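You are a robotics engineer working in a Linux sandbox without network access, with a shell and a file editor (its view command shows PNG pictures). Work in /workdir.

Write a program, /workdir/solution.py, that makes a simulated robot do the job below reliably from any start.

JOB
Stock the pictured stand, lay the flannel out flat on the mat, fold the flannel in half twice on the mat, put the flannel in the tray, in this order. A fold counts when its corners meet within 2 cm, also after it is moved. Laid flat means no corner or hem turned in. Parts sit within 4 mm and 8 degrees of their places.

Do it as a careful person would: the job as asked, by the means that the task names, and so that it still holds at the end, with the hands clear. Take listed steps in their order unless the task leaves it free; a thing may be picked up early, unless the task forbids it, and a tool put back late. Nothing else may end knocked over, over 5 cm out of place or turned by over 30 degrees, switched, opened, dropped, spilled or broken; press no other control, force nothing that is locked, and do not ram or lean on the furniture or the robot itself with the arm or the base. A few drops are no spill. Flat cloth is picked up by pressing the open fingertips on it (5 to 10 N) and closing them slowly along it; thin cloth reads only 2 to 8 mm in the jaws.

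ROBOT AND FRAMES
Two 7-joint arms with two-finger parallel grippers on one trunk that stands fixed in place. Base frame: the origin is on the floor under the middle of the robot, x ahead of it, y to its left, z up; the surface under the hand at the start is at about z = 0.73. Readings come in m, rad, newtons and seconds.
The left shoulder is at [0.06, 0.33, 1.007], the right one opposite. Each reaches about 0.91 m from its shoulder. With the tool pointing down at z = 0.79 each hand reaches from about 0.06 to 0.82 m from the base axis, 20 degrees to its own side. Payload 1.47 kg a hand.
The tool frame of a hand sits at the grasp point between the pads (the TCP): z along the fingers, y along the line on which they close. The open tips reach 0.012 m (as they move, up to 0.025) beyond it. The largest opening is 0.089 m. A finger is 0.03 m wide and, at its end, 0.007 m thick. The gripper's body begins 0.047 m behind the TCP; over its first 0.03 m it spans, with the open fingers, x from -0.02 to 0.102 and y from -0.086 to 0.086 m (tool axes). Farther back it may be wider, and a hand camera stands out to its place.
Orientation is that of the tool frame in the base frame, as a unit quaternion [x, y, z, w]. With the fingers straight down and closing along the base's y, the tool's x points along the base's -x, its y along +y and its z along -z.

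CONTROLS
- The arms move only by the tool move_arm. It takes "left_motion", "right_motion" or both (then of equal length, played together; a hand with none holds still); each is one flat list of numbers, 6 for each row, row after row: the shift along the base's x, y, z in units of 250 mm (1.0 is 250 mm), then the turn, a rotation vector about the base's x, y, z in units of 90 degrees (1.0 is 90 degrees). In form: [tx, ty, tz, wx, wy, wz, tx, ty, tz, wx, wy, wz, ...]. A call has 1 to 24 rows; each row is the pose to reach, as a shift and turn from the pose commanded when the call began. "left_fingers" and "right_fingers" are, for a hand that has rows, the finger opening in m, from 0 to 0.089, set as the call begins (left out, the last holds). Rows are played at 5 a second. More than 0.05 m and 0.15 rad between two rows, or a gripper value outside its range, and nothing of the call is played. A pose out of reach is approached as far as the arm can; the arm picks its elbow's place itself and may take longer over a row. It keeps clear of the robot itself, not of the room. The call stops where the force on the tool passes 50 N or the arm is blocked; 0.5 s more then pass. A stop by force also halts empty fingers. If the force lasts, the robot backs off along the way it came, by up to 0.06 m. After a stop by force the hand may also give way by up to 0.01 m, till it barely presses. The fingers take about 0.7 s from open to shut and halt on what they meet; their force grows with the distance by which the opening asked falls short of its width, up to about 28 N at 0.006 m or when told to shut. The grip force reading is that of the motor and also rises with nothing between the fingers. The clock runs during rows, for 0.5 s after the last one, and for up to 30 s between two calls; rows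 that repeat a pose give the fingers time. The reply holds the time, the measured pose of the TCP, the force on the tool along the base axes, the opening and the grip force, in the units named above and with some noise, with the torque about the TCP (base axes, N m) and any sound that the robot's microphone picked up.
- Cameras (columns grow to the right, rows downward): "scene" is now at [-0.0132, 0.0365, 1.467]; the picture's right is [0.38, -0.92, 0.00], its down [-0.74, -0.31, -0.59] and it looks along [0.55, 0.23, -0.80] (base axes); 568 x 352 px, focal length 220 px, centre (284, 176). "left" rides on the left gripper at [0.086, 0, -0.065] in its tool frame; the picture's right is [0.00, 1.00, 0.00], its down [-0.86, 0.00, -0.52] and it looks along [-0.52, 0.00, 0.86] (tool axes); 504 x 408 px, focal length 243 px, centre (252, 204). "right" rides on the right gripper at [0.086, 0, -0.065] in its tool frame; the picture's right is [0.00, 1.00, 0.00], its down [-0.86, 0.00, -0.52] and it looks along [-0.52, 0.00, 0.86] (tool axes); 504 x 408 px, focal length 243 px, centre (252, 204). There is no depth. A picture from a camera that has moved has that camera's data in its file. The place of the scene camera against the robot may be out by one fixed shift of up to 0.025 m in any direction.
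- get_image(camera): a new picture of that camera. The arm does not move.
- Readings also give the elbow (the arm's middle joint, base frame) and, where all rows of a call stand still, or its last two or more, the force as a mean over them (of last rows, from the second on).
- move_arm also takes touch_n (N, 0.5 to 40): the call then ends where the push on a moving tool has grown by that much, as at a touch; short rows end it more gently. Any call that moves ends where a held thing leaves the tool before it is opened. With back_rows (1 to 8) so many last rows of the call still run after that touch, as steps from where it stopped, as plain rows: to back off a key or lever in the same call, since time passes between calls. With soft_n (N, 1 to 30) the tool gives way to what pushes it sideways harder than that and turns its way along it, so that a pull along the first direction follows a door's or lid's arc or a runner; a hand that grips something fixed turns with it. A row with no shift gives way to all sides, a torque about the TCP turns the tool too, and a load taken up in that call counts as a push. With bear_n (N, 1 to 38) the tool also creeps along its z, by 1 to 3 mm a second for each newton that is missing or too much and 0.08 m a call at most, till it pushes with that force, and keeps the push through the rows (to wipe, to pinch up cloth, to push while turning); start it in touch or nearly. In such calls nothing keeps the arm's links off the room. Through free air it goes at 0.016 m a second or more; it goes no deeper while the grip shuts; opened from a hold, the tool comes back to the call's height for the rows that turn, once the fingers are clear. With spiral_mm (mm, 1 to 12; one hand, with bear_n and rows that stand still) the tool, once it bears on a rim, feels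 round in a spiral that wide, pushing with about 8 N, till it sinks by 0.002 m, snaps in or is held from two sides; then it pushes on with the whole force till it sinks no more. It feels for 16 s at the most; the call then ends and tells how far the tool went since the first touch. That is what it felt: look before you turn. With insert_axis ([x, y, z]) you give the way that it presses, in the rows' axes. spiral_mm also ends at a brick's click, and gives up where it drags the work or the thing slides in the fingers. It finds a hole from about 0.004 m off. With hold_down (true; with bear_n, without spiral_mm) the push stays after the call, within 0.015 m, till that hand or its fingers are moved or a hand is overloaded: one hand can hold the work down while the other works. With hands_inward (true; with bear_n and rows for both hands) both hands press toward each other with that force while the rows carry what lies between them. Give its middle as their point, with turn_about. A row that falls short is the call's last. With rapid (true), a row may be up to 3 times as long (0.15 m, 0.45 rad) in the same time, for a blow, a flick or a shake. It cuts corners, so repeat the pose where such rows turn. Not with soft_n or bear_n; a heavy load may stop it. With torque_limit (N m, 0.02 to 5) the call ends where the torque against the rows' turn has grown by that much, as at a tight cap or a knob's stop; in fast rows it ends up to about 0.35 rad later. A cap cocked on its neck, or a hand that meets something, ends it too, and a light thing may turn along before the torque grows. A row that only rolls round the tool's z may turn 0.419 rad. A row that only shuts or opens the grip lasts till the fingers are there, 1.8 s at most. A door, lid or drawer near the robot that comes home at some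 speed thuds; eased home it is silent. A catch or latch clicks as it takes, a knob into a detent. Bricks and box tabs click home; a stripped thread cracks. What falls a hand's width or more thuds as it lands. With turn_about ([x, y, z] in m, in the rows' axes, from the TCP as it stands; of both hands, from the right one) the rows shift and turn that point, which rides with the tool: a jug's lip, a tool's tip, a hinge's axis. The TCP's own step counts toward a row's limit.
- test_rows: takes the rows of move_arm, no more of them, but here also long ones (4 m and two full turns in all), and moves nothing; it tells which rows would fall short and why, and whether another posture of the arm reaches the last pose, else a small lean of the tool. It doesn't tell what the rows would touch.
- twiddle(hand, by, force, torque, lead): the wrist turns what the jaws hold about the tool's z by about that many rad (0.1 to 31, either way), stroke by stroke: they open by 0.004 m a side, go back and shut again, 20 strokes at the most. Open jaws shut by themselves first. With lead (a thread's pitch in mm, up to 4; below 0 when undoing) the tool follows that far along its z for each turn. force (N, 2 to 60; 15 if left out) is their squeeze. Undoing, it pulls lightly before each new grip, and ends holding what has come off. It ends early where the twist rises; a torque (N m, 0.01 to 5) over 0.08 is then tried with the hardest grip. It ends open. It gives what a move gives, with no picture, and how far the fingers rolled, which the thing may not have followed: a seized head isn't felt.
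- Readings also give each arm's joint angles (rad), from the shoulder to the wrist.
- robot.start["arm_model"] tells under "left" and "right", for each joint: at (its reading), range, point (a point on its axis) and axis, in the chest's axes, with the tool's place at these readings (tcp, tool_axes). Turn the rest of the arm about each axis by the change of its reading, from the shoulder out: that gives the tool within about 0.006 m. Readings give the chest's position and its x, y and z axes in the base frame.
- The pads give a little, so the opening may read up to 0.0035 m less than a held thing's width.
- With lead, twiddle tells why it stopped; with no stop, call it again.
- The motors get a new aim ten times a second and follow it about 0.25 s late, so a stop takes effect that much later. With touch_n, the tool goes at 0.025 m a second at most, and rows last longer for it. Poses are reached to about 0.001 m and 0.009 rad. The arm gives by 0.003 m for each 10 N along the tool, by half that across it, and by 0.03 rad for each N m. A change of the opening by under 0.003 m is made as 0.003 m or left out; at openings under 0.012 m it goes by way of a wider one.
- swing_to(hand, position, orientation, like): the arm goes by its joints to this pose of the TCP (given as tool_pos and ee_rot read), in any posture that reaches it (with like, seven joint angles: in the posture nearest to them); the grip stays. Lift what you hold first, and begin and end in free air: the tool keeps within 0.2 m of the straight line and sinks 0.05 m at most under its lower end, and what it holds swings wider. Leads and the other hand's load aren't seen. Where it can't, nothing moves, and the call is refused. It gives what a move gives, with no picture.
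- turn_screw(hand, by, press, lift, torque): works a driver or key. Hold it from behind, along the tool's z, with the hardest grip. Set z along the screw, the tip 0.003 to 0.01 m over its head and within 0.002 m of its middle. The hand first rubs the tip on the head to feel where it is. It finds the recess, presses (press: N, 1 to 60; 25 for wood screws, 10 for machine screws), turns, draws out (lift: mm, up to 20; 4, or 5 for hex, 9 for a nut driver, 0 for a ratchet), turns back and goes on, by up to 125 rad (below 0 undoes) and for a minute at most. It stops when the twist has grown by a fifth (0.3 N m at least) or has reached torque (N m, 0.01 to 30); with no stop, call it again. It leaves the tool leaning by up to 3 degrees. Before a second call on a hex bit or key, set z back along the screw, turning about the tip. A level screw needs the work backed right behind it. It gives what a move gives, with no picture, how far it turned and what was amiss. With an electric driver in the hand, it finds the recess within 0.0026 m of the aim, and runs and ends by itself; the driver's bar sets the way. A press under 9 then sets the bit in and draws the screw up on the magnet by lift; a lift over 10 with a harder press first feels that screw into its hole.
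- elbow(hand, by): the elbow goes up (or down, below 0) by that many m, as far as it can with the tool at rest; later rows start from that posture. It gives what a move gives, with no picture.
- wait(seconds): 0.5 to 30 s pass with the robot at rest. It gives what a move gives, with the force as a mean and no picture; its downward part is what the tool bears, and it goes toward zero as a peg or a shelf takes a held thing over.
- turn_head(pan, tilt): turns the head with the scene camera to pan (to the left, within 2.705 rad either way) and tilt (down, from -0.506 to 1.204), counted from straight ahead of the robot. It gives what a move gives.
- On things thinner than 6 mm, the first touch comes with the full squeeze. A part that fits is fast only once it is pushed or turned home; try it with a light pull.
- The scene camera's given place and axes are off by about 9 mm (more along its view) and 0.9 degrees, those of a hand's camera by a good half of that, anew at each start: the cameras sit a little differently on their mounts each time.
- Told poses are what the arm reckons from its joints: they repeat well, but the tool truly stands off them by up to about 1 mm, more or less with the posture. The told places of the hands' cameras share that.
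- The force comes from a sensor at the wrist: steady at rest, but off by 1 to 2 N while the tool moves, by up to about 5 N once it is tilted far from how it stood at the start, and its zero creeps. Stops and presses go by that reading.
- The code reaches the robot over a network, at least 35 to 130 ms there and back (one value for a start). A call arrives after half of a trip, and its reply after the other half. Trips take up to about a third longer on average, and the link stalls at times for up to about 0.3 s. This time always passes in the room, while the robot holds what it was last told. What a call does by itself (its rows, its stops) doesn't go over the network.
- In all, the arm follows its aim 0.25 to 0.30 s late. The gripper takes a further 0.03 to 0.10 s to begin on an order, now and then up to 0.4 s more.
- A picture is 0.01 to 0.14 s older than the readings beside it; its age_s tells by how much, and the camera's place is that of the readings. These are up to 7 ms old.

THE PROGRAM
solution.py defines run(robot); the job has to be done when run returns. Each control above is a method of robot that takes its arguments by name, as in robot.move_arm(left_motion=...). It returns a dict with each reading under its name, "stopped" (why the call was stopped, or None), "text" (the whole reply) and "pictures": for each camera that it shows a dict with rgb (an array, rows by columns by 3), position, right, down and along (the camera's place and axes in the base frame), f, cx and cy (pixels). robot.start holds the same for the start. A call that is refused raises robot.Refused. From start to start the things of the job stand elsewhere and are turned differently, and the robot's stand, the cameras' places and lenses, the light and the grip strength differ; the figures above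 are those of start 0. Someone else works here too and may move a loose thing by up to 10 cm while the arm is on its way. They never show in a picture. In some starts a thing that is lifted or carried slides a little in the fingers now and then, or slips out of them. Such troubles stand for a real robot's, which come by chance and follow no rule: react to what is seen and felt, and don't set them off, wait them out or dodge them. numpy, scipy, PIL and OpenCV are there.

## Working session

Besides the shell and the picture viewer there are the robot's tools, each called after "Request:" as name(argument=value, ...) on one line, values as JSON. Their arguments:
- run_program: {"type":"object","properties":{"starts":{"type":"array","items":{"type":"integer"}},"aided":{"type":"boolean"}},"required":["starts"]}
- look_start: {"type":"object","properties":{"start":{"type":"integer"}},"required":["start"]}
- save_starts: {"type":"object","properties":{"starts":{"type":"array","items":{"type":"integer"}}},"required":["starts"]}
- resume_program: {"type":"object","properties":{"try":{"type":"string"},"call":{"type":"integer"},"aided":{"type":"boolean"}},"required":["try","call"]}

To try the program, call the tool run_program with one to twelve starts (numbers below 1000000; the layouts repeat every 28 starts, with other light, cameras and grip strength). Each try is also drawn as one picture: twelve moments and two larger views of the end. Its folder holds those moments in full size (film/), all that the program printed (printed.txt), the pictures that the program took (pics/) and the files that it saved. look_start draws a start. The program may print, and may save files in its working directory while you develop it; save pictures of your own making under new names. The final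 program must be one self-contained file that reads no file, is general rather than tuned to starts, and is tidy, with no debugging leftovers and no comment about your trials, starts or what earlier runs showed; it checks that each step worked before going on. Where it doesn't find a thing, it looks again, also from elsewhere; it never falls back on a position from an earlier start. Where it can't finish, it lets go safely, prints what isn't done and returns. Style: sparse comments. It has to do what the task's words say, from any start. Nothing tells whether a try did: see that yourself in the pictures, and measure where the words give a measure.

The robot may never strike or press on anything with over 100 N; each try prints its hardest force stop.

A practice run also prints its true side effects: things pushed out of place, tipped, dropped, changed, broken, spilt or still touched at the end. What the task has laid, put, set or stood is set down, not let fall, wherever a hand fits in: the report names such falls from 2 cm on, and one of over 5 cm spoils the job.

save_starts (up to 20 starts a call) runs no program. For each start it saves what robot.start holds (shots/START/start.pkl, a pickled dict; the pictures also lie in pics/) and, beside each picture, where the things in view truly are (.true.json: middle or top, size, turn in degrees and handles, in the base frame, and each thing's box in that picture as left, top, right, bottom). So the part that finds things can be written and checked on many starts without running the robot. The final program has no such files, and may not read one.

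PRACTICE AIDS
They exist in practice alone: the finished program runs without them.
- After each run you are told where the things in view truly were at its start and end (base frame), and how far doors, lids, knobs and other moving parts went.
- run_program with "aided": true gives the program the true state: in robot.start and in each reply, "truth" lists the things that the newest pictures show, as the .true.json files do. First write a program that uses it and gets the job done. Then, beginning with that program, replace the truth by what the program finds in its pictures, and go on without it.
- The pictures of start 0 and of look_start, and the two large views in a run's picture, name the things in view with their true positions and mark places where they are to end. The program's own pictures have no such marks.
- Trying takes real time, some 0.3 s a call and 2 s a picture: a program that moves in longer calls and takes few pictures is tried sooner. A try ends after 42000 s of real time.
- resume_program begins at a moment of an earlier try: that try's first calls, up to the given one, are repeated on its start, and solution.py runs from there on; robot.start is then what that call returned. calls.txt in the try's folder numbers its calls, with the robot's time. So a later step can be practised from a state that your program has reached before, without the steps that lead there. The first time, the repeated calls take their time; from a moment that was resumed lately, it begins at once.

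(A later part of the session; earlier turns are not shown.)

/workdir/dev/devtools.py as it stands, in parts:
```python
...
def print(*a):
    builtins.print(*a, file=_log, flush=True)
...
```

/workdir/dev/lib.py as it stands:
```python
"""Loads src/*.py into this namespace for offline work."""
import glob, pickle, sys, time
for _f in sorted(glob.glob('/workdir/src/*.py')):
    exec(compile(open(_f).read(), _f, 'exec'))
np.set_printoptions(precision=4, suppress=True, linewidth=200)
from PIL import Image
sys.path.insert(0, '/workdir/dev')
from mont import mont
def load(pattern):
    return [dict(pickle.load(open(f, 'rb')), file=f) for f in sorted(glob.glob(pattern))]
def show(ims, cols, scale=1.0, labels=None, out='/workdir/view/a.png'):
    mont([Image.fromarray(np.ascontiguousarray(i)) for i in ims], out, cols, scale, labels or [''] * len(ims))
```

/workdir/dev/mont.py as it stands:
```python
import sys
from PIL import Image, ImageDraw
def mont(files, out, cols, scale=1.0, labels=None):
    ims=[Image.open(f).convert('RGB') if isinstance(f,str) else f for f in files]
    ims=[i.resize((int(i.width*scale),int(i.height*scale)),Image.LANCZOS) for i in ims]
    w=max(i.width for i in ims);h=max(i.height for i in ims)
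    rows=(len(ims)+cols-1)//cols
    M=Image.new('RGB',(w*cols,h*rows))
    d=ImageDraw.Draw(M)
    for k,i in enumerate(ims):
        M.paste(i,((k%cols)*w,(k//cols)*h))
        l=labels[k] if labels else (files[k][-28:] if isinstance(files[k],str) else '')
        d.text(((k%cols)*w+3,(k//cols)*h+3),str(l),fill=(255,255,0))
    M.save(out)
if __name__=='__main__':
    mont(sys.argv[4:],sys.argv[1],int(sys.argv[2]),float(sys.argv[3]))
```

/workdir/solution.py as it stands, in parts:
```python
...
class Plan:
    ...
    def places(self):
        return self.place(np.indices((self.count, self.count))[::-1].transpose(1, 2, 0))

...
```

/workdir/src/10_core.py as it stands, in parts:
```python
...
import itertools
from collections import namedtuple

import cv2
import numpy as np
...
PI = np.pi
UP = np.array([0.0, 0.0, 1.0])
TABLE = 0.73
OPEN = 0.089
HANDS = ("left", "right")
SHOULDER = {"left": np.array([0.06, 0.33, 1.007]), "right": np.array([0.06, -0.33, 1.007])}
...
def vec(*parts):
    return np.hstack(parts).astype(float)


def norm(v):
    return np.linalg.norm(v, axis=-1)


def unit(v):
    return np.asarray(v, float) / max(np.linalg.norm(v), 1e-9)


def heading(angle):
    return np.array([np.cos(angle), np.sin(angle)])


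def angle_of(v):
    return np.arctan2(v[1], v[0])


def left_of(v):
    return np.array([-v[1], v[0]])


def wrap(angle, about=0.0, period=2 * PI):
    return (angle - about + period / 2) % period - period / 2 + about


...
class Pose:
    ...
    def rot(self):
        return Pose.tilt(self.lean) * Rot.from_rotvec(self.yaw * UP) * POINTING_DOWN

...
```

View /workdir/view/a.png

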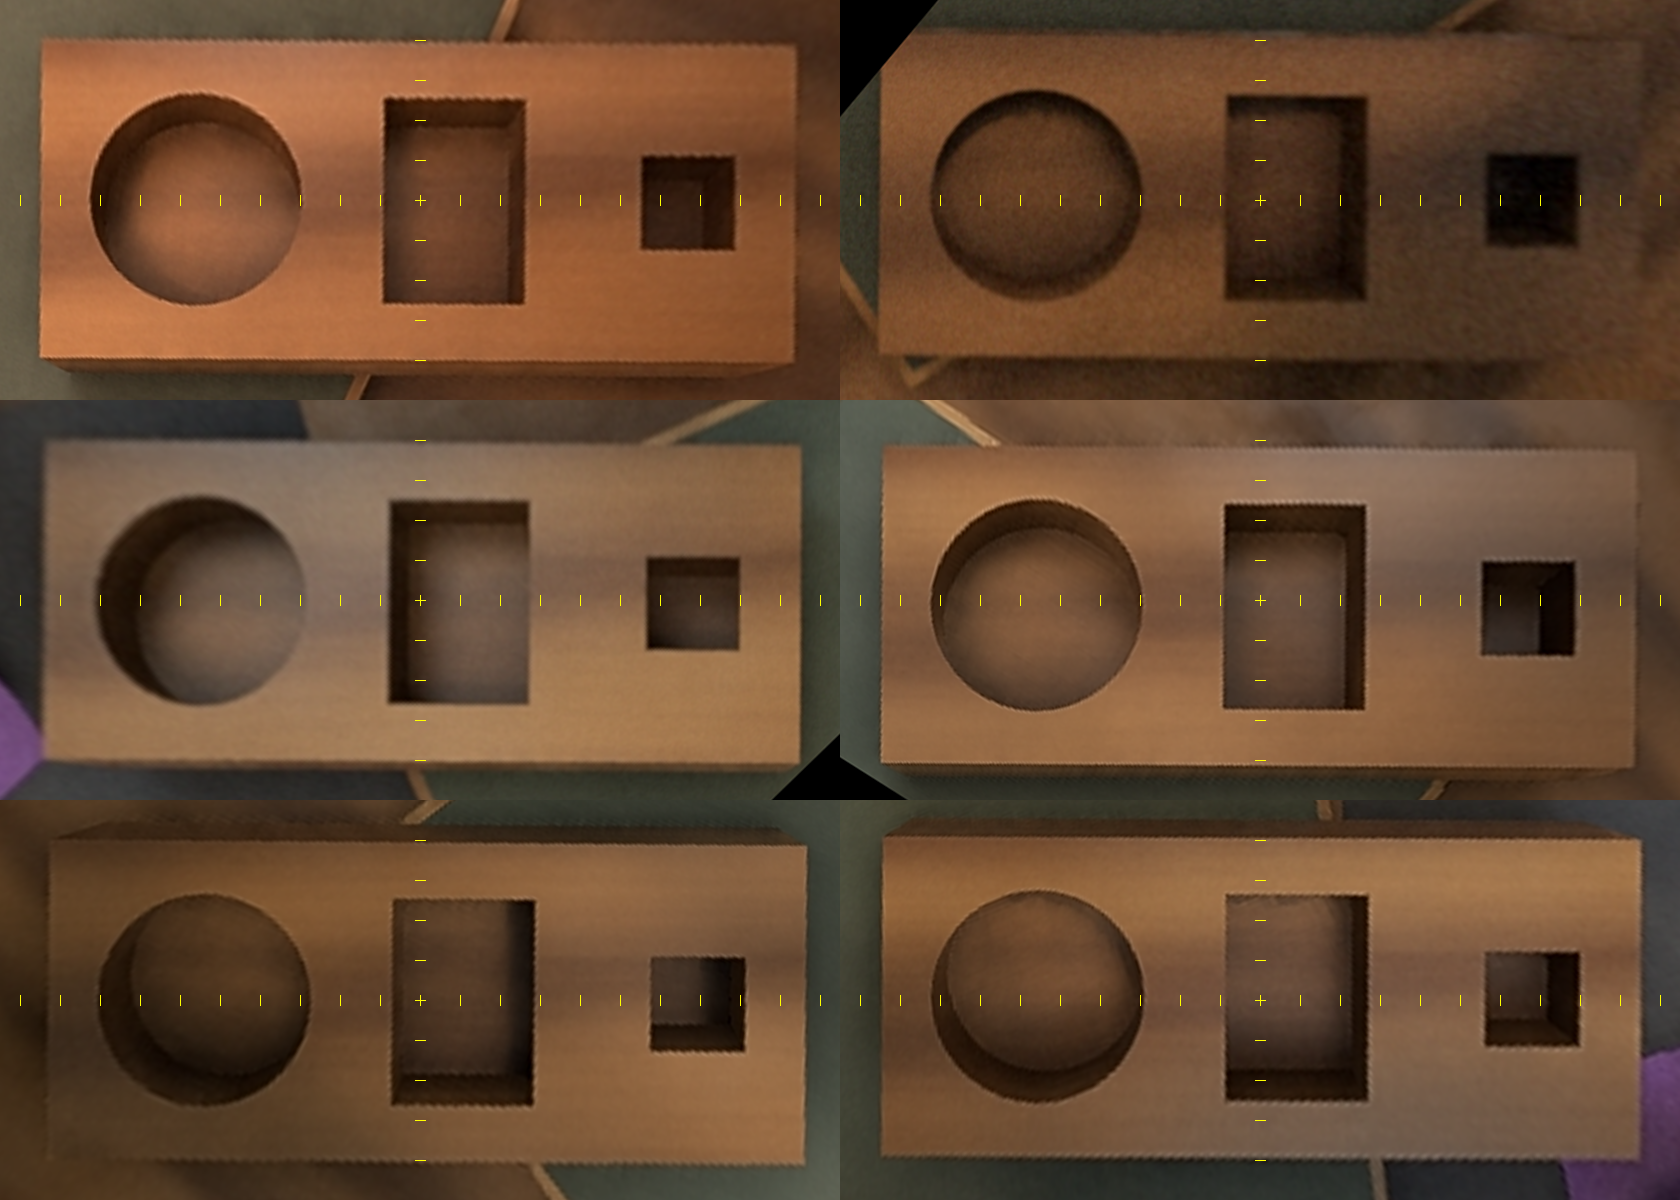

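```bash
cd /workdir && cat > src/20_view.py <<'E'
# ---------------------------------------------------------------- pictures

class View:
    """A picture with its camera; mount corrects the told camera (shift and turn in its own axes)."""

    def __init__(self, picture, mount=np.zeros(6)):
        self.picture, self.rgb = picture, picture["rgb"]
        told = np.column_stack([picture["right"], picture["down"], picture["along"]])
        self.eye = picture["position"] + told @ mount[:3]
        self.axes = told @ Rot.from_rotvec(mount[3:]).as_matrix()
        self.f, self.centre = picture["f"], np.array([picture["cx"], picture["cy"]]) - 0.5

    def project(self, points):
        local = (np.asarray(points) - self.eye) @ self.axes
        return self.centre + self.f * local[..., :2] / np.maximum(local[..., 2:], 1e-3)

    def rays(self, pixels):
        flat = (np.asarray(pixels, float) - self.centre) / self.f
        return np.concatenate([flat, np.ones(flat.shape[:-1] + (1,))], -1) @ self.axes.T

    def on_plane(self, pixels, z):
        rays = self.rays(pixels)
        return self.eye + rays * (z - self.eye[2]) / np.minimum(rays[..., 2:], -1e-3)

    def shows(self, pixels):
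        """Which pixels lie inside the picture and are never covered by the hand's own open fingers."""
        x, y = np.abs(pixels[..., 0] - self.centre[0]), pixels[..., 1] - self.centre[1]
        return (x < self.centre[0] - 3) & (y > 3 - self.centre[1]) & ((y < 0.2 * self.f) | ((x < 0.33 * self.f) & (y < 0.65 * self.f)))

    @cached_property
    def tones(self):
        """Brightness, redness and greenness, on log scales."""
        red, green, blue = np.log(cv2.GaussianBlur(self.rgb.astype(np.float32), (0, 0), 0.6) + 12).transpose(2, 0, 1)
        return np.dstack([(red + green + blue) / 3, red - green, green - blue])


def sample(image, pixels):
    pixels = pixels.astype(np.float32)
    return cv2.remap(image, pixels[..., 0], pixels[..., 1], cv2.INTER_LINEAR, borderMode=cv2.BORDER_REPLICATE)


class Plan:
    """A square grid on a level plane, onto which pictures are drawn as seen from above."""

    def __init__(self, middle, size, cell, z=TABLE):
        self.count, self.cell, self.z = int(size / cell), cell, z
        self.corner = np.asarray(middle)[:2] + size / 2
        self.places = self.place(np.indices((self.count, self.count))[::-1].transpose(1, 2, 0))

    def place(self, pixels):
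        return self.corner - np.asarray(pixels, float)[..., ::-1] * self.cell

    def pixel(self, places):
        return (self.corner - np.asarray(places)[..., :2])[..., ::-1] / self.cell

    def draw(self, view, image):
        """The image on this grid, and where the view shows the grid."""
        pixels = view.project(np.dstack([self.places, np.full(self.places.shape[:2], self.z)]))
        return sample(image, pixels), view.shows(pixels)


def grain(plan, view):
    tone, seen = plan.draw(view, view.tones[..., 0])
    fine = cv2.GaussianBlur(tone, (0, 0), 0.8) - cv2.GaussianBlur(tone, (0, 0), 6)
    fine /= np.sqrt(cv2.GaussianBlur(fine ** 2, (0, 0), 8)) + 0.015
    return np.clip(128 + 50 * fine, 0, 255).astype(np.uint8), ndimage.binary_erosion(seen, iterations=10)


def same_spots(first, second):
    """Pixels of two grain pictures that show the same spots."""
    here = cv2.goodFeaturesToTrack(first[0], 150, 0.02, 12, mask=(first[1] & second[1]).astype(np.uint8), blockSize=9)
    if here is None:
        return np.zeros((2, 0, 2))
    there = cv2.calcOpticalFlowPyrLK(first[0], second[0], here, None, winSize=(25, 25), maxLevel=2)[0]
    pairs = [(a, b) for a, b in zip(here[:, 0], there[:, 0]) if norm(a - b) < 15 and np.corrcoef(
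        cv2.getRectSubPix(first[0], (25, 25), a).ravel(), cv2.getRectSubPix(second[0], (25, 25), b).ravel())[0, 1] > 0.6]
    return np.reshape(pairs, (-1, 2, 2)).transpose(1, 0, 2)


def calibrate(pictures, middle):
    """The mount correction with which pictures from all round agree about the table and the board."""
    mount, plan = np.zeros(6), Plan(middle, 0.8, 0.0016)
    for scale in (0.003, 0.001):
        views = [View(picture, mount) for picture in pictures]
        grains = [grain(plan, view) for view in views]
        links = []
        for pair in itertools.combinations(range(len(views)), 2):
            spots = plan.place(same_spots(*(grains[k] for k in pair)))
            links.append([(k, views[k].project(np.insert(places, 2, TABLE, 1))) for k, places in zip(pair, spots)])

        def misfit(guess):
            tried = [View(picture, guess) for picture in pictures]
            low, high = (np.vstack([tried[a].on_plane(pa, z) - tried[b].on_plane(pb, z) for (a, pa), (b, pb) in links])[:, :2]
                         for z in (TABLE, BOARD))
            return vec(np.where((norm(low) < norm(high))[:, None], low, high).ravel() / scale, guess[:3] / 0.01, guess[3:] / 0.02)

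        mount = least_squares(misfit, mount, loss="cauchy", x_scale=0.005).x
    return mount


E
cat > src/25_shape.py <<'E'
# ---------------------------------------------------------------- rigid things, found by their edges

def line(a, b, face, other_face, rounding=0.0, spacing=0.003):
    """Samples of an edge; each row holds a point, the tangent, the normals of the two faces and the rounding."""
    a, b = np.asarray(a, float), np.asarray(b, float)
    count = max(2, round(norm(b - a) / spacing))
    return np.array([vec(a + (b - a) * (k + 0.5) / count, unit(b - a), face, other_face, rounding) for k in range(count)])


def ring(x, z, radius, cap, wall=1.0):
    return np.array([vec(vec(x, 0) + radius * heading(a), z, left_of(heading(a)), 0, cap * UP, wall * heading(a), 0, 0)
                     for a in np.arange(0, 2 * PI, 0.003 / radius)])


def frame(x, z, size, cap, wall=1.0, rounding=0.0, spacing=0.003):
    corners = np.array([[1, 1], [-1, 1], [-1, -1], [1, -1]]) * np.asarray(size) / 2 + [x, 0]
    return np.vstack([line(vec(a, z), vec(b, z), cap * UP, vec(wall * left_of(unit(a - b)), 0), rounding, spacing)
                      for a, b in zip(corners, np.roll(corners, -1, 0))])


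def posts(low, high, size, rounding=0.0):
    return np.vstack([line(vec(np.multiply(size, (x, y)) / 2, low), vec(np.multiply(size, (x, y)) / 2, high),
                           (x, 0, 0), (0, y, 0), rounding) for x in (-1, 1) for y in (-1, 1)])


Shape = namedtuple("Shape", "name size round edges")
STAND = Shape("stand", vec(0.19, 0.08, 0.022), False, np.vstack([
    frame(0, 0.011, (0.19, 0.08), 1, spacing=0.005), ring(-0.056, 0.011, 0.0265, 1, 0),
    frame(0.009, 0.011, (0.0355, 0.0515), 1, 0), frame(0.0675, 0.011, (0.0235, 0.0235), 1, 0)]))
TIN = Shape("tin", vec(0.052, 0.052, 0.032), True, np.vstack([ring(0, 0.016, 0.0245, 1)]))
LID = Shape("lid", vec(0.055, 0.055, 0.011), True, np.vstack([ring(0, 0.0055, 0.027, 1), ring(0, -0.0055, 0.027, -1)]))
BLOCK = Shape("block", vec(0.034, 0.05, 0.038), False, np.vstack([
    frame(0, 0.015, (0.024, 0.04), 1, rounding=0.004), posts(-0.01, 0.015, (0.024, 0.04), 0.004),
    frame(0, -0.019, (0.034, 0.05), -1), posts(-0.019, -0.012, (0.034, 0.05))]))
ROUGE = Shape("rouge", vec(0.022, 0.022, 0.055), False, np.vstack([
    frame(0, 0.0275, (0.022, 0.022), 1), frame(0, -0.0275, (0.022, 0.022), -1), posts(-0.0275, 0.0275, (0.022, 0.022))]))


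class Thing:
    """A shape with the place of its middle and its turn; score is the share of its edges that the pictures showed."""

    def __init__(self, shape, p, rot, score=0.0):
        self.shape, self.p, self.rot, self.score = shape, np.array(p, float), rot, score

    @property
    def axis(self):
        return self.rot.apply(UP)

    def point(self, local):
        return self.p + self.rot.apply(local)

    def edges_in(self, view, hidden):
        """The points of the edges that face the camera, their pixels and the ways across them in the picture."""
        turn, edges = self.rot.as_matrix().T, self.shape.edges
        sight = turn @ (view.eye - self.p) - edges[:, :3]
        front = np.column_stack([np.sum(sight * edges[:, k:k + 3], 1) > 0 for k in (6, 9)])
        keep = np.where(edges[:, 12] > 0, front[:, 0] != front[:, 1], front.any(1))
        edges, sight = edges[keep], sight[keep]
        out = np.cross(edges[:, 3:6], sight)
        out *= (np.sign(np.sum(out * (edges[:, 6:9] + edges[:, 9:12]), 1)) / (norm(out) + 1e-9))[:, None]
        points = self.p + (edges[:, :3] + edges[:, 12:] * out) @ turn
        pixels = view.project(points)
        along = view.project(points + 1e-4 * edges[:, 3:6] @ turn) - pixels
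        keep = ~hidden(view, points, pixels)
        return points[keep], pixels[keep], (along[:, ::-1] * [1, -1] / (norm(along)[:, None] + 1e-12))[keep]


def out_of_sight(view, points, pixels):
    return ~view.shows(pixels)


def nearest_edges(view, pixels, across, span):
    """How far off the likeliest edge lies across each pixel, and how clear it is (0 to 1)."""
    steps = np.arange(-span - 1, span + 1.1, 0.5)
    profile = sample(view.tones, pixels[:, None] + across[:, None] * steps[:, None])
    slope = norm(profile[:, 2:] - profile[:, :-2])
    clear = slope / (slope + 0.06)
    peaks = (slope[:, 1:-1] >= slope[:, 2:]) & (slope[:, 1:-1] >= slope[:, :-2])
    best = np.argmax(peaks * clear[:, 1:-1] * np.exp(-0.7 * (steps[2:-2] / span) ** 2), 1)
    rows = np.arange(len(best))
    before, top, after = (slope[rows, best + k] for k in range(3))
    fraction = np.clip((after - before) / (2 * (2 * top - before - after) + 1e-9), -0.5, 0.5)
    return steps[best + 2] + 0.5 * fraction, peaks[rows, best] * clear[rows, best + 1]


def fit(thing, views, spans=(6, 5, 4, 3, 2, 2, 1.5, 1.5), trust=None, hidden=out_of_sight):
    """Moves a thing till its edges lie on those of the pictures; trust (6 x 6) holds it to where it starts."""
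    first, trust = thing, np.diag([1e3] * 3 + [10] * 3) if trust is None else trust
    for span in spans:
        rows, misses, weights = [], [], []
        for view in views:
            points, pixels, across = thing.edges_in(view, hidden)
            if len(points) < 5:
                continue
            miss, clear = nearest_edges(view, pixels, across, span)
            pull = np.column_stack([across * view.f, np.sum(across * (view.centre - pixels), 1)]) @ view.axes.T
            pull /= ((points - view.eye) @ view.axes[:, 2])[:, None]
            rows.append(np.hstack([pull, np.cross(points - thing.p, pull)]))
            misses.append(miss)
            weights.append(clear)
        if not rows:
            return Thing(thing.shape, thing.p, thing.rot)
        rows, misses, weights = np.vstack(rows), np.hstack(misses), np.hstack(weights)
        strayed, step = vec(thing.p - first.p, (thing.rot * first.rot.inv()).as_rotvec()), np.zeros(6)
        for _ in range(3):
            weighted = rows.T * weights ** 2 / (1 + ((misses - rows @ step) / (0.35 * span)) ** 2)
            step = np.linalg.solve(weighted @ rows + trust, weighted @ misses - trust @ strayed)
        score = np.sum(weights * np.exp(-(misses - rows @ step) ** 2)) / (len(weights) + 10)
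        thing = Thing(thing.shape, thing.p + step[:3], Rot.from_rotvec(step[3:]) * thing.rot, score)
    return thing


E
python3 - <<'E'
import re
s=open('/workdir/src/10_core.py').read()
s=s.replace("from collections import namedtuple\n","from collections import namedtuple\nfrom functools import cached_property\n").replace("TABLE = 0.73\n","TABLE = 0.73\nBOARD = TABLE + 0.01\n")
open('/workdir/src/10_core.py','w').write(s)
E
cat >> dev/lib.py <<'E'
NAMES = {'stand': 'polishing stand', 'tin': 'wax tin', 'lid': 'wax tin lid', 'block': 'buffing block', 'rouge': 'rouge bar'}
def overlay(view, things, half=60, zoom=3, centre=None, hidden=None):
    c = view.project(things[0].p if centre is None else centre).round()
    im = cv2.resize(cv2.getRectSubPix(view.rgb, (2 * half + 1, 2 * half + 1), tuple(c)), None, fx=zoom, fy=zoom, interpolation=cv2.INTER_CUBIC)
    for t in things:
        for q in t.edges_in(view, hidden or out_of_sight)[1]:
            q = (q - c + half + .5) * zoom - .5
            cv2.circle(im, (int(round(q[0] * 8)), int(round(q[1] * 8))), 8, (0, 255, 255), -1, cv2.LINE_AA, 3)
    return im
def tilt_deg(t): return np.degrees(np.arccos(np.clip(t.axis[2], -1, 1)))
def yaw_deg(t): return np.degrees(angle_of(t.rot.apply([1, 0, 0])))
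E
cat > /tmp/f1.py <<'E'
exec(open('/workdir/dev/lib.py').read())
ims=[];M={};R={}
for s in (1,4,7,10,13,15,22,27):
    P=load('runs/008_start%d/p*_left_*.pkl' % s)
    m=M[s]=calibrate(P[:7],(0.45,0.45))
    V=[View(p,m) for p in P]
    T={}
    for p in P: T.update(p['truth'])
    for k,sh in enumerate((STAND,TIN,LID,BLOCK,ROUGE)):
        t=T[NAMES[sh.name]]
        views=V[5+2*k:7+2*k]
        best=None
        for a in ([0] if t['tilt']==0 else np.arange(0,6.2,PI/4)):
            th=Thing(sh,t['centre'],Rot.from_rotvec(np.radians(t['tilt'])*vec(heading(a),0))*Rot.from_rotvec(np.radians(t['yaw'])*UP))
            f=fit(th,views+V[:4])
            if best is None or f.score>best.score: best=f
        f=fit(best,views,(3,2,2,1.5,1.5));R[s,sh.name]=(f.p,f.rot)
        print(s,sh.name.ljust(5),((f.p-t['centre'])*1000).round(1),'tilt %.1f/%d yaw %.1f score %.2f'%(tilt_deg(f),t['tilt'],0 if sh.round else yaw_deg(f)-t['yaw'],f.score))
        if k and s in(4,7,13): ims+=[overlay(v,[f],55,2) for v in views]
pickle.dump(M,open('/tmp/mounts2.pkl','wb'));pickle.dump(R,open('/tmp/fits.pkl','wb'))
show(ims,8)
E
time python3 /tmp/f1.py
```

```text
1 stand [ 0.8  0.6 -0.6] tilt 9.0/9 yaw -0.4 score 0.75
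1 tin   [ 1.  -0.4 -0.5] tilt 0.7/0 yaw 0.0 score 0.74
1 lid   [ 0.8  0.1 -1.6] tilt 2.3/0 yaw 0.0 score 0.67
1 block [ 0.8 -0.  -0.2] tilt 1.2/0 yaw -0.1 score 0.68
1 rouge [ 0.5 -0.1 -0.8] tilt 0.5/0 yaw -0.4 score 0.61
4 stand [ 1.3  0.9 -0.4] tilt 5.2/5 yaw 0.4 score 0.70
4 tin   [0.9 1.2 1.1] tilt 0.9/0 yaw 0.0 score 0.71
4 lid   [ 1.1  0.8 -0.4] tilt 16.1/17 yaw 0.0 score 0.62
4 block [0.8 0.3 0.6] tilt 21.6/25 yaw 0.9 score 0.60
4 rouge [1.3 0.6 1.6] tilt 1.1/0 yaw 1.3 score 0.60
7 stand [ 0.2 -0.5 -1.2] tilt 0.2/0 yaw 0.4 score 0.76
7 tin   [ 0.1 -0.8 -0.1] tilt 18.4/17 yaw 0.0 score 0.67
7 lid   [ 1.1 -0.8 -1.2] tilt 22.4/22 yaw 0.0 score 0.63
7 block [ 0.2 -0.6  0.2] tilt 1.1/0 yaw 0.4 score 0.65
7 rouge [ 1.4 -1.4 -2.1] tilt 89.5/90 yaw 0.4 score 0.66
10 stand [-0.2  0.   0.2] tilt 0.1/0 yaw 0.5 score 0.59
10 tin   [0.4 0.  1. ] tilt 2.0/0 yaw 0.0 score 0.58
10 lid   [-0.1 -0.1 -1. ] tilt 10.6/13 yaw 0.0 score 0.52
10 block [-0.3 -0.4  0.7] tilt 1.0/0 yaw -0.4 score 0.55
10 rouge [ 0.6 -0.6 -0.6] tilt 0.8/0 yaw -1.6 score 0.47
13 stand [-0.6  0.2 -0.8] tilt 0.7/0 yaw 0.3 score 0.63
13 tin   [-0.8 -0.3 -0.2] tilt 26.2/20 yaw 0.0 score 0.50
13 lid   [-0.3  0.5 -2. ] tilt 2.2/0 yaw 0.0 score 0.53
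13 block [-0.   0.5  0.5] tilt 21.5/20 yaw -0.5 score 0.49
13 rouge [-0.1 -0.8 -1. ] tilt 0.8/0 yaw -1.5 score 0.50
15 stand [-0.5  0.4 -1.3] tilt 0.2/0 yaw 0.3 score 0.73
15 tin   [ 0.5  0.1 -1.2] tilt 1.1/0 yaw 0.0 score 0.72
15 lid   [-0.2  0.2 -1.7] tilt 3.4/0 yaw 0.0 score 0.61
15 block [ 0.1  0.6 -0.7] tilt 29.4/31 yaw -0.3 score 0.61
15 rouge [ 0.4 -0.1 -1.6] tilt 0.3/0 yaw -0.4 score 0.58
22 stand [-0.5 -1.3 -0.2] tilt 0.1/0 yaw 0.5 score 0.74
22 tin   [ 0.8 -0.8 -1. ] tilt 23.7/21 yaw 0.0 score 0.60
22 lid   [-0.4 -0.8 -0.6] tilt 1.4/0 yaw 0.0 score 0.57
22 block [-0.8 -1.2  0.4] tilt 14.7/16 yaw -0.8 score 0.61
22 rouge [-0.8 -1.5 -0.2] tilt 0.6/0 yaw -0.7 score 0.56
27 stand [-0.2  0.1 -0.7] tilt 0.7/0 yaw 0.2 score 0.71
27 tin   [-0.6 -0.4 -0.2] tilt 18.1/16 yaw 0.0 score 0.63
27 lid   [ 0.1 -0.3 -1.4] tilt 1.8/0 yaw 0.0 score 0.60
27 block [ 0.1  0.1 -0.7] tilt 0.8/0 yaw 0.0 score 0.61
27 rouge [-0.6 -0.1 -0.4] tilt 0.8/0 yaw -0.4 score 0.60
real	0m19.808s
user	0m22.171s
sys	0m1.241s
```

View /workdir/view/a.png

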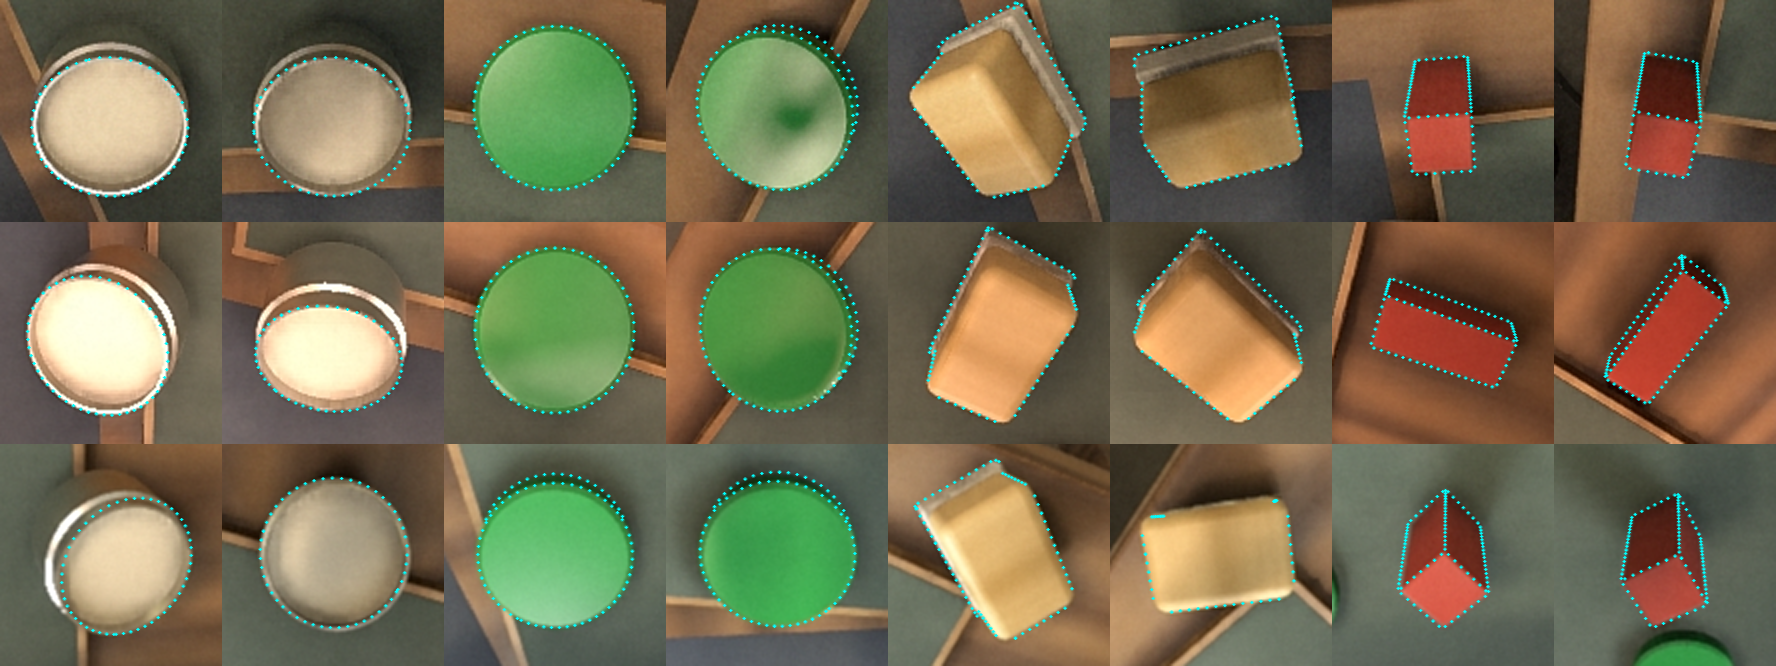

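```bash
cd /workdir && cat > /tmp/c1.py <<'E'
exec(open('/workdir/dev/lib.py').read())
import json
rows={}
for s in range(28):
    st=pickle.load(open(f'shots/{s}/start.pkl','rb'))
    for cam in('left','right'):
        f=glob.glob(f'shots/{s}/**/*{cam}*.true.json',recursive=True)[0]
        T=json.load(open(f)); T=T if isinstance(T,list) else T.get('things',T)
        T={t['name']:t for t in T}
        v=View(st['pictures'][cam])
        def tone(p,r=2):
            q=v.project(p)
            if not v.shows(q): return None
            x,y=q.round().astype(int); return np.median(v.tones[y-r:y+r+1,x-r:x+r+1].reshape(-1,3),0)
        o={}
        for k,n in NAMES.items():
            if n in T: o[k]=tone(vec(T[n]['centre'][:2],T[n]['foot_top_z'][1]-.003))
        if 'flannel' in T: o['cloth']=tone(T['flannel']['centre'],5)
        if 'mat' in T: o['mat']=tone(np.array(T['mat']['top'])+[.17,.15,0],4)
        if 'tray' in T: o['tray']=tone(T['tray']['centre'],4)
        if 'polishing board' in T: o['felt']=tone(np.array(T['polishing board']['centre'])+[.03,0,.005],10)
        plan=Plan((.5,.5 if cam=='left' else 0),.6,.004);im,seen=plan.draw(v,v.tones);o['median']=np.median(im[seen],0)
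        for k,x in o.items():
            if x is not None: rows.setdefault(k,[]).append(x)
for k,x in rows.items():
    x=np.array(x);print(k.ljust(7),len(x),*['%s'%np.percentile(x[:,i],[0,10,50,90,100]).round(2) for i in range(3)])
E
python3 /tmp/c1.py
```

```text
stand   31 [3.38 3.91 4.21 4.61 5.1 ] [0.15 0.19 0.32 0.4  0.48] [0.07 0.15 0.35 0.44 0.57]
tin     28 [4.93 5.01 5.32 5.52 5.58] [-0.01  0.01  0.11  0.13  0.24] [0.02 0.12 0.19 0.22 0.26]
lid     29 [4.32 4.44 4.59 4.75 5.37] [-0.96 -0.89 -0.78 -0.53 -0.19] [0.29 0.44 0.65 0.74 0.81]
block   25 [4.64 4.89 5.09 5.33 5.49] [0.01 0.11 0.21 0.29 0.36] [0.17 0.28 0.42 0.49 0.53]
rouge   24 [3.62 4.33 4.57 4.78 4.86] [0.68 0.74 0.81 0.87 0.99] [0.08 0.14 0.2  0.25 0.33]
cloth   49 [3.96 4.15 4.81 5.17 5.34] [0.23 0.28 0.35 0.42 0.53] [-0.73 -0.55 -0.48 -0.41 -0.31]
mat     47 [4.12 4.27 4.45 4.66 5.29] [-0.07 -0.02  0.02  0.09  0.17] [-0.09 -0.03  0.01  0.06  0.16]
felt    24 [3.96 4.4  4.54 4.69 5.04] [-0.72 -0.1  -0.02  0.14  0.24] [0.09 0.11 0.16 0.31 0.58]
median  56 [4.13 4.37 4.54 4.67 4.78] [0.01 0.06 0.16 0.28 0.39] [0.01 0.05 0.13 0.29 0.34]
tray    28 [4.18 4.29 4.47 4.67 4.81] [-0.01  0.02  0.06  0.09  0.16] [-0.    0.03  0.06  0.1   0.12]
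```

```bash
cd /workdir && python3 - <<'E'
s=open('src/20_view.py').read()
s=s.replace('''    @cached_property
    def tones(self):
        """Brightness, redness and greenness, on log scales."""
        red, green, blue = np.log(cv2.GaussianBlur(self.rgb.astype(np.float32), (0, 0), 0.6) + 12).transpose(2, 0, 1)
''','''    @cached_property
    def smooth(self):
        return cv2.GaussianBlur(self.rgb.astype(np.float32), (0, 0), 0.6) + 12

    @cached_property
    def tones(self):
        """Brightness, red over green and green over blue, on log scales."""
        red, green, blue = np.log(self.smooth).transpose(2, 0, 1)
''')
open('src/20_view.py','w').write(s)
s=open('src/25_shape.py').read()
s=s.replace('''    profile = sample(view.tones, pixels[:, None] + across[:, None] * steps[:, None])
    slope = norm(profile[:, 2:] - profile[:, :-2])
    clear = slope / (slope + 0.06)''','''    profile = sample(view.smooth, pixels[:, None] + across[:, None] * steps[:, None])
    slope = norm(profile[:, 2:] - profile[:, :-2]) / profile.mean((1, 2))[:, None]
    clear = slope / (slope + 0.1)''')
open('src/25_shape.py','w').write(s)
E
cat > src/27_find.py <<'E'
def turned(yaw):
    return Rot.from_rotvec(yaw * UP)


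def peaks(values, count, apart):
    """The pixels of the highest local maxima."""
    rows, cols = np.nonzero(values == ndimage.maximum_filter(values, apart))
    return np.column_stack([cols, rows])[np.argsort(-values[rows, cols])[:count]]


def mean_on(plan, views, image_of):
    """The mean of the views' images on a plan; what only one view shows counts less."""
    drawn = [plan.draw(view, image_of(view)) for view in views]
    return sum(image * seen for image, seen in drawn) / np.maximum(sum(seen for _, seen in drawn), min(1.5, len(views)))


def sweep(shape, z, views, middle, size, yaws, count=3):
    """The likeliest places of a level shape whose first edge is at height z."""
    plan, field = Plan(middle, size, 0.003, z), 0
    for view in views:
        image, seen = plan.draw(view, np.log(view.smooth))
        rise_y, rise_x = (cv2.Sobel(image, -1, *order) / 8 for order in ((1, 0), (0, 1)))
        way = np.sum((rise_x + 1j * rise_y) ** 2, 2)
        field = field + seen * way / (np.abs(way) + 0.04 ** 2)
    field = [cv2.GaussianBlur(part.astype(np.float32), (0, 0), 1.0) for part in (field.real, field.imag)]
    reach, found = int(norm(shape.size) / 2 / plan.cell) + 1, []
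    for yaw in yaws:
        points, tangents = (turned(yaw).apply(shape.edges[:, k:k + 3]) for k in (0, 3))
        stamp = np.zeros((2 * reach + 1,) * 2, np.complex64)
        stamp[tuple(np.round(reach - points[:, :2] / plan.cell).astype(int).T)] = -(tangents[:, 0] + 1j * tangents[:, 1]) ** 2
        match = sum(cv2.filter2D(part, -1, kernel.copy(), borderType=cv2.BORDER_CONSTANT) for part, kernel in zip(field, (stamp.real, stamp.imag)))
        row, col = np.unravel_index(match.argmax(), match.shape)
        found.append(Thing(shape, vec(plan.place([col, row]), z - shape.edges[0, 2]), turned(yaw), match.max()))
    return sorted(found, key=lambda thing: -thing.score)[:count]


def best_of(things):
    return max(things, key=lambda thing: thing.score)


LEVEL = np.diag([1e3, 1e3, 1e9, 1e7, 1e7, 10])
BOARD_SHAPE = Shape("board", vec(0.33, 0.21, 0.01), False, frame(0, 0.005, (0.33, 0.21), 1, spacing=0.005))
MAT = Shape("mat", vec(0.41, 0.44, 0), False, frame(0, 0, (0.41, 0.44), 1, spacing=0.005))
TRAY = Shape("tray", vec(0.235, 0.235, 0.022), False, frame(0, 0.011, (0.235, 0.235), 1, spacing=0.005))


def find_level(shape, z, views, middle, size, yaws):
    return best_of(fit(thing, views, (4, 3, 2, 2), LEVEL) for thing in sweep(shape, z, views, middle, size, yaws))


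def find_stand(views, middle, size):
    tried = []
    for view in views:
        for guess in sweep(STAND, BOARD + 0.02, [view], middle, size, np.arange(0, 2 * PI, PI / 30), 2):
            guess = fit(guess, [view], (4, 3, 2), np.diag([1e3, 1e3, 1e6, 1e4, 100, 10]))
            tried.append(fit(guess, views, (6, 5, 4, 3, 2, 2)))
    return best_of(tried)


def rises(values, low, high):
    return np.clip((values - low) / (high - low), 0, 1)


def likeness(shape, view):
    """How much each pixel has the colour of a part (0 to 1)."""
    bright, red, green = view.tones.transpose(2, 0, 1)
    if shape is LID:
        return rises(-red, 0.1, 0.35)
    if shape is ROUGE:
        return rises(red - 0.5 * green, 0.35, 0.55) * rises(green, -0.2, -0.05)
    light = rises(bright - np.median(bright), 0.1, 0.55)
    if shape is BLOCK:
        return light * rises(green, 0.18, 0.33) * rises(-red, -0.45, -0.33)
    return light * rises(-green, -0.38, -0.26) * rises(green, -0.15, -0.05) * rises(-np.abs(red - 0.1), -0.3, -0.18)


def attitudes(shape):
    """Ways in which a part may rest: level, or propped on an edge."""
    leans = [Rot.identity()] + [Rot.from_rotvec(0.35 * vec(heading(a), 0)) for a in np.arange(4) * PI / 2]
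    if shape.round:
        return leans
    if shape is ROUGE:
        return [turned(a) for a in np.arange(3) * PI / 6] + [turned(a) * Rot.from_rotvec([0, PI / 2, 0]) for a in np.arange(8) * PI / 8]
    return [lean * turned(a) for lean in leans for a in np.arange(6) * PI / 6]


def find_part(shape, views, middle, size):
    """The best fit of a part at the spots that have its colour."""
    colour = {id(view): likeness(shape, view) for view in views}
    plan = Plan(middle, size, 0.003, BOARD + shape.size[2] * 0.6)
    heat = mean_on(plan, views, lambda view: colour[id(view)]).astype(np.float32)
    heat = cv2.GaussianBlur(heat, (0, 0), 3.5) - cv2.GaussianBlur(heat, (0, 0), 12)
    tried = []
    for pixel in peaks(heat, 3, 15):
        if heat[pixel[1], pixel[0]] < 0.5 * heat.max():
            break
        spot = vec(plan.place(pixel), plan.z)
        near = [view for view in views if view.shows(view.project(spot))][-3:]
        face = vec(0, 0, 0.014 if shape is TIN else 0)
        guess = best_of(fit(Thing(shape, spot - rot.apply(face), rot), near, (6, 5, 4, 3, 2)) for rot in attitudes(shape))
        guess = fit(guess, views, (3, 2, 2, 1.5))
        inside = guess.point(face + np.array(list(itertools.product((-0.006, 0.006), repeat=3))) * [1, 1, 0.2])
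        guess.score *= np.sqrt(np.mean([sample(colour[id(view)], view.project(inside)[None]).mean() for view in near] or [0]))
        tried.append(guess)
    return best_of(tried)


E
cat > /tmp/f2.py <<'E'
exec(open('/workdir/dev/lib.py').read())
M=pickle.load(open('/tmp/mounts2.pkl','rb'))
for s in (1,4,7,10,13,15,22,27):
    P=load('runs/008_start%d/p*_left_*.pkl' % s)
    V=[View(p,M[s]) for p in P]
    T={}
    for p in P: T.update(p['truth'])
    out=[]
    for k,sh in enumerate((STAND,TIN,LID,BLOCK,ROUGE,BOARD_SHAPE,MAT,TRAY)):
        t=T[{**NAMES,'board':'polishing board','mat':'mat','tray':'tray'}[sh.name]];t0=time.time()
        if k==0: f=find_stand(V[:4],(.52,.58),.6)
        elif k<5: f=find_part(sh,V[:4],(.48,.58),.6)
        elif k==5: f=find_level(sh,BOARD,V[:5],(.45,.55),.7,np.arange(-.4,.4,.03))
        elif k==6: f=find_level(sh,TABLE,V[:5],(.47,.22),.7,np.arange(-.1,.1,.02))
        else: f=find_level(sh,TABLE+.022,V[4:5],(.45,-.05),.7,np.arange(0,PI/2,.04))
        out.append('%s %.0fmm t%.0f y%.0f s%.2f %.1fs'%(sh.name,1000*norm(f.p-t.get('centre',t.get('top'))),tilt_deg(f)-t.get('tilt',0),0 if sh.round else wrap(yaw_deg(f)-t['yaw'],0,(360,1,1,180,90,90,90,90)[k]),f.score,time.time()-t0))
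    print(s,' | '.join(out))
E
time python3 /tmp/f2.py
```

```text
1 stand 1mm t-0 y-0 s0.78 1.7s | tin 1mm t1 y0 s0.73 0.2s | lid 2mm t1 y0 s0.61 0.1s | block 1mm t1 y-0 s0.70 0.6s | rouge 2mm t1 y-1 s0.61 0.1s | board 4mm t0 y-0 s0.51 0.4s | mat 0mm t0 y-0 s0.50 0.2s | tray 3mm t0 y0 s0.58 0.4s
4 stand 1mm t-0 y1 s0.74 1.8s | tin 7mm t8 y0 s0.56 0.2s | lid 2mm t-0 y0 s0.61 0.1s | block 1mm t-1 y0 s0.54 0.3s | rouge 2mm t0 y0 s0.57 0.1s | board 1mm t0 y0 s0.52 0.4s | mat 2mm t0 y0 s0.56 0.2s | tray 8mm t0 y0 s0.56 0.4s
7 stand 2mm t0 y0 s0.79 1.8s | tin 1mm t0 y0 s0.72 0.2s | lid 2mm t-0 y0 s0.61 0.1s | block 1mm t0 y0 s0.64 0.3s | rouge 17mm t7 y-10 s0.40 0.3s | board 1mm t0 y0 s0.48 0.4s | mat 1mm t0 y-0 s0.60 0.3s | tray 3mm t0 y0 s0.52 0.5s
10 stand 0mm t0 y0 s0.68 2.2s | tin 3mm t8 y0 s0.57 0.2s | lid 1mm t-2 y0 s0.63 0.1s | block 1mm t1 y0 s0.57 0.8s | rouge 0mm t0 y-1 s0.52 0.2s | board 1mm t0 y0 s0.51 0.5s | mat 0mm t0 y0 s0.52 0.3s | tray 3mm t0 y-1 s0.44 0.4s
13 stand 1mm t0 y0 s0.75 1.9s | tin 5mm t-8 y0 s0.57 0.1s | lid 2mm t3 y0 s0.50 0.1s | block 0mm t-1 y1 s0.63 0.3s | rouge 1mm t2 y2 s0.53 0.1s | board 1mm t0 y-0 s0.52 0.4s | mat 2mm t0 y-0 s0.50 0.3s | tray 12mm t0 y0 s0.40 0.4s
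15 stand 1mm t0 y0 s0.79 1.8s | tin 0mm t2 y0 s0.62 0.1s | lid 3mm t2 y0 s0.65 0.1s | block 6mm t-28 y-0 s0.47 0.3s | rouge 1mm t1 y0 s0.60 0.2s | board 1mm t0 y0 s0.52 0.5s | mat 1mm t0 y0 s0.61 0.3s | tray 3mm t0 y-0 s0.69 0.4s
22 stand 2mm t0 y0 s0.78 1.8s | tin 10mm t-2 y0 s0.53 0.1s | lid 2mm t1 y0 s0.54 0.1s | block 9mm t1 y-9 s0.40 0.3s | rouge 2mm t0 y-0 s0.60 0.1s | board 2mm t0 y0 s0.56 0.4s | mat 149mm t0 y-0 s0.29 0.3s | tray 1mm t0 y0 s0.55 0.4s
27 stand 1mm t1 y0 s0.80 1.8s | tin 8mm t-5 y0 s0.65 0.2s | lid 2mm t1 y0 s0.66 0.1s | block 181mm t5 y4 s0.37 0.9s | rouge 2mm t0 y-0 s0.66 0.1s | board 1mm t0 y-0 s0.53 0.4s | mat 1mm t0 y0 s0.44 0.3s | tray 1mm t0 y0 s0.57 0.4s
real	0m32.026s
user	0m31.595s
sys	0m0.223s
```

```bash
cd /workdir && cat >> dev/lib.py <<'E'
def layout(s):
    import json
    T = {}
    for f in glob.glob('/workdir/shots/%d/**/*.true.json' % (s % 28), recursive=True):
        t = json.load(open(f)); t = t if isinstance(t, list) else t.get('things', t)
        T.update({x['name']: x for x in t})
    return T
E
cat > /tmp/l1.py <<'E'
exec(open('/workdir/dev/lib.py').read())
ims=[]
for s in range(28):
    T=layout(s);im=np.full((300,400,3),255,np.uint8)
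    px=lambda p:np.round(np.array([(.95-p[1])/.003,(1.02-p[0])/.003])*8).astype(int)
    def rect(t,col,fill=1):
        c=np.array(t.get('centre',t.get('top')))[:2];u=heading(np.radians(t['yaw']));w=left_of(u);a,b=np.array(t['size'][:2])/2
        cv2.polylines(im,[np.array([px(c+i*a*u+j*b*w) for i,j in((1,1),(1,-1),(-1,-1),(-1,1))])],True,col,fill,cv2.LINE_AA,3);return c,u
    for n,t in T.items():
        if n in('flannel','cloth tray'): continue
        col={'wax tin':(120,120,120),'wax tin lid':(0,170,0),'rouge bar':(255,0,0),'buffing block':(220,150,0),'polishing stand':(100,40,0),'polishing board':(0,90,60)}.get(n,(0,0,200))
        if 'tin' in n: cv2.circle(im,tuple(px(t['centre'])),72,col,1,cv2.LINE_AA,3);c=t['centre']
        elif n=='rouge bar' and t['tilt']>60: c,u=rect({**t,'size':[.055,.022]},col)
        else: c,u=rect(t,col)
        if n=='polishing stand':
            for x,r in((-.056,70),(.009,40),(.0675,25)): cv2.circle(im,tuple(px(c+x*u)),r,col,1,cv2.LINE_AA,3)
        if t.get('tilt'): cv2.putText(im,str(t['tilt']),tuple(px(c)//8+[8,0]),0,.4,(255,0,255))
    cv2.circle(im,tuple(px((.06,.33))),int(.70/.003*8),(200,200,200),1,cv2.LINE_AA,3)
    y=T['mat']['top'][1]+.645;cv2.line(im,tuple(px((0,y))//8),tuple(px((1,y))//8),(0,0,0))
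    cv2.putText(im,str(s),(370,20),0,.6,(0,0,0));ims.append(im[20:285])
show(ims,5)
print(T.keys())
E
python3 /tmp/l1.py
```

```text
Traceback (most recent call last):
  File "/tmp/l1.py", line 19, in <module>
    y=T['mat']['top'][1]+.645;cv2.line(im,tuple(px((0,y))//8),tuple(px((1,y))//8),(0,0,0))
      ~^^^^^^^
KeyError: 'mat'
```

View /workdir/view/a.png

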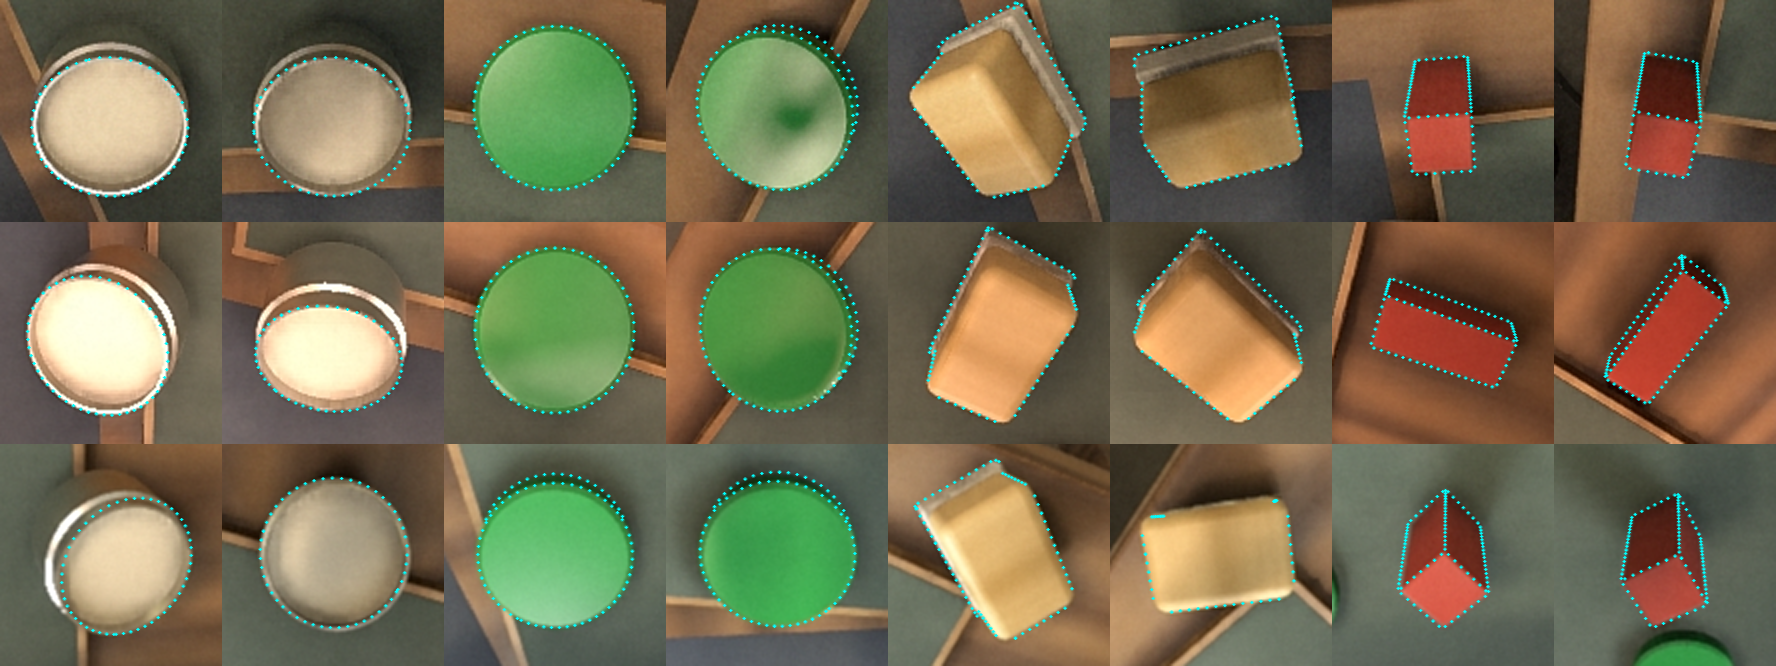

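```bash
cd /workdir && sed -i "s/    y=T\['mat'\]\['top'\]\[1\]+.645;/    y=T.get('mat',{'top':[0,0]})['top'][1]+.645;/" /tmp/l1.py && python3 /tmp/l1.py
```

```text
dict_keys(['polishing stand', 'wax tin', 'buffing block', 'rouge bar', 'wax tin lid', 'flannel', 'cloth tray', 'tray', 'leaflet'])
```

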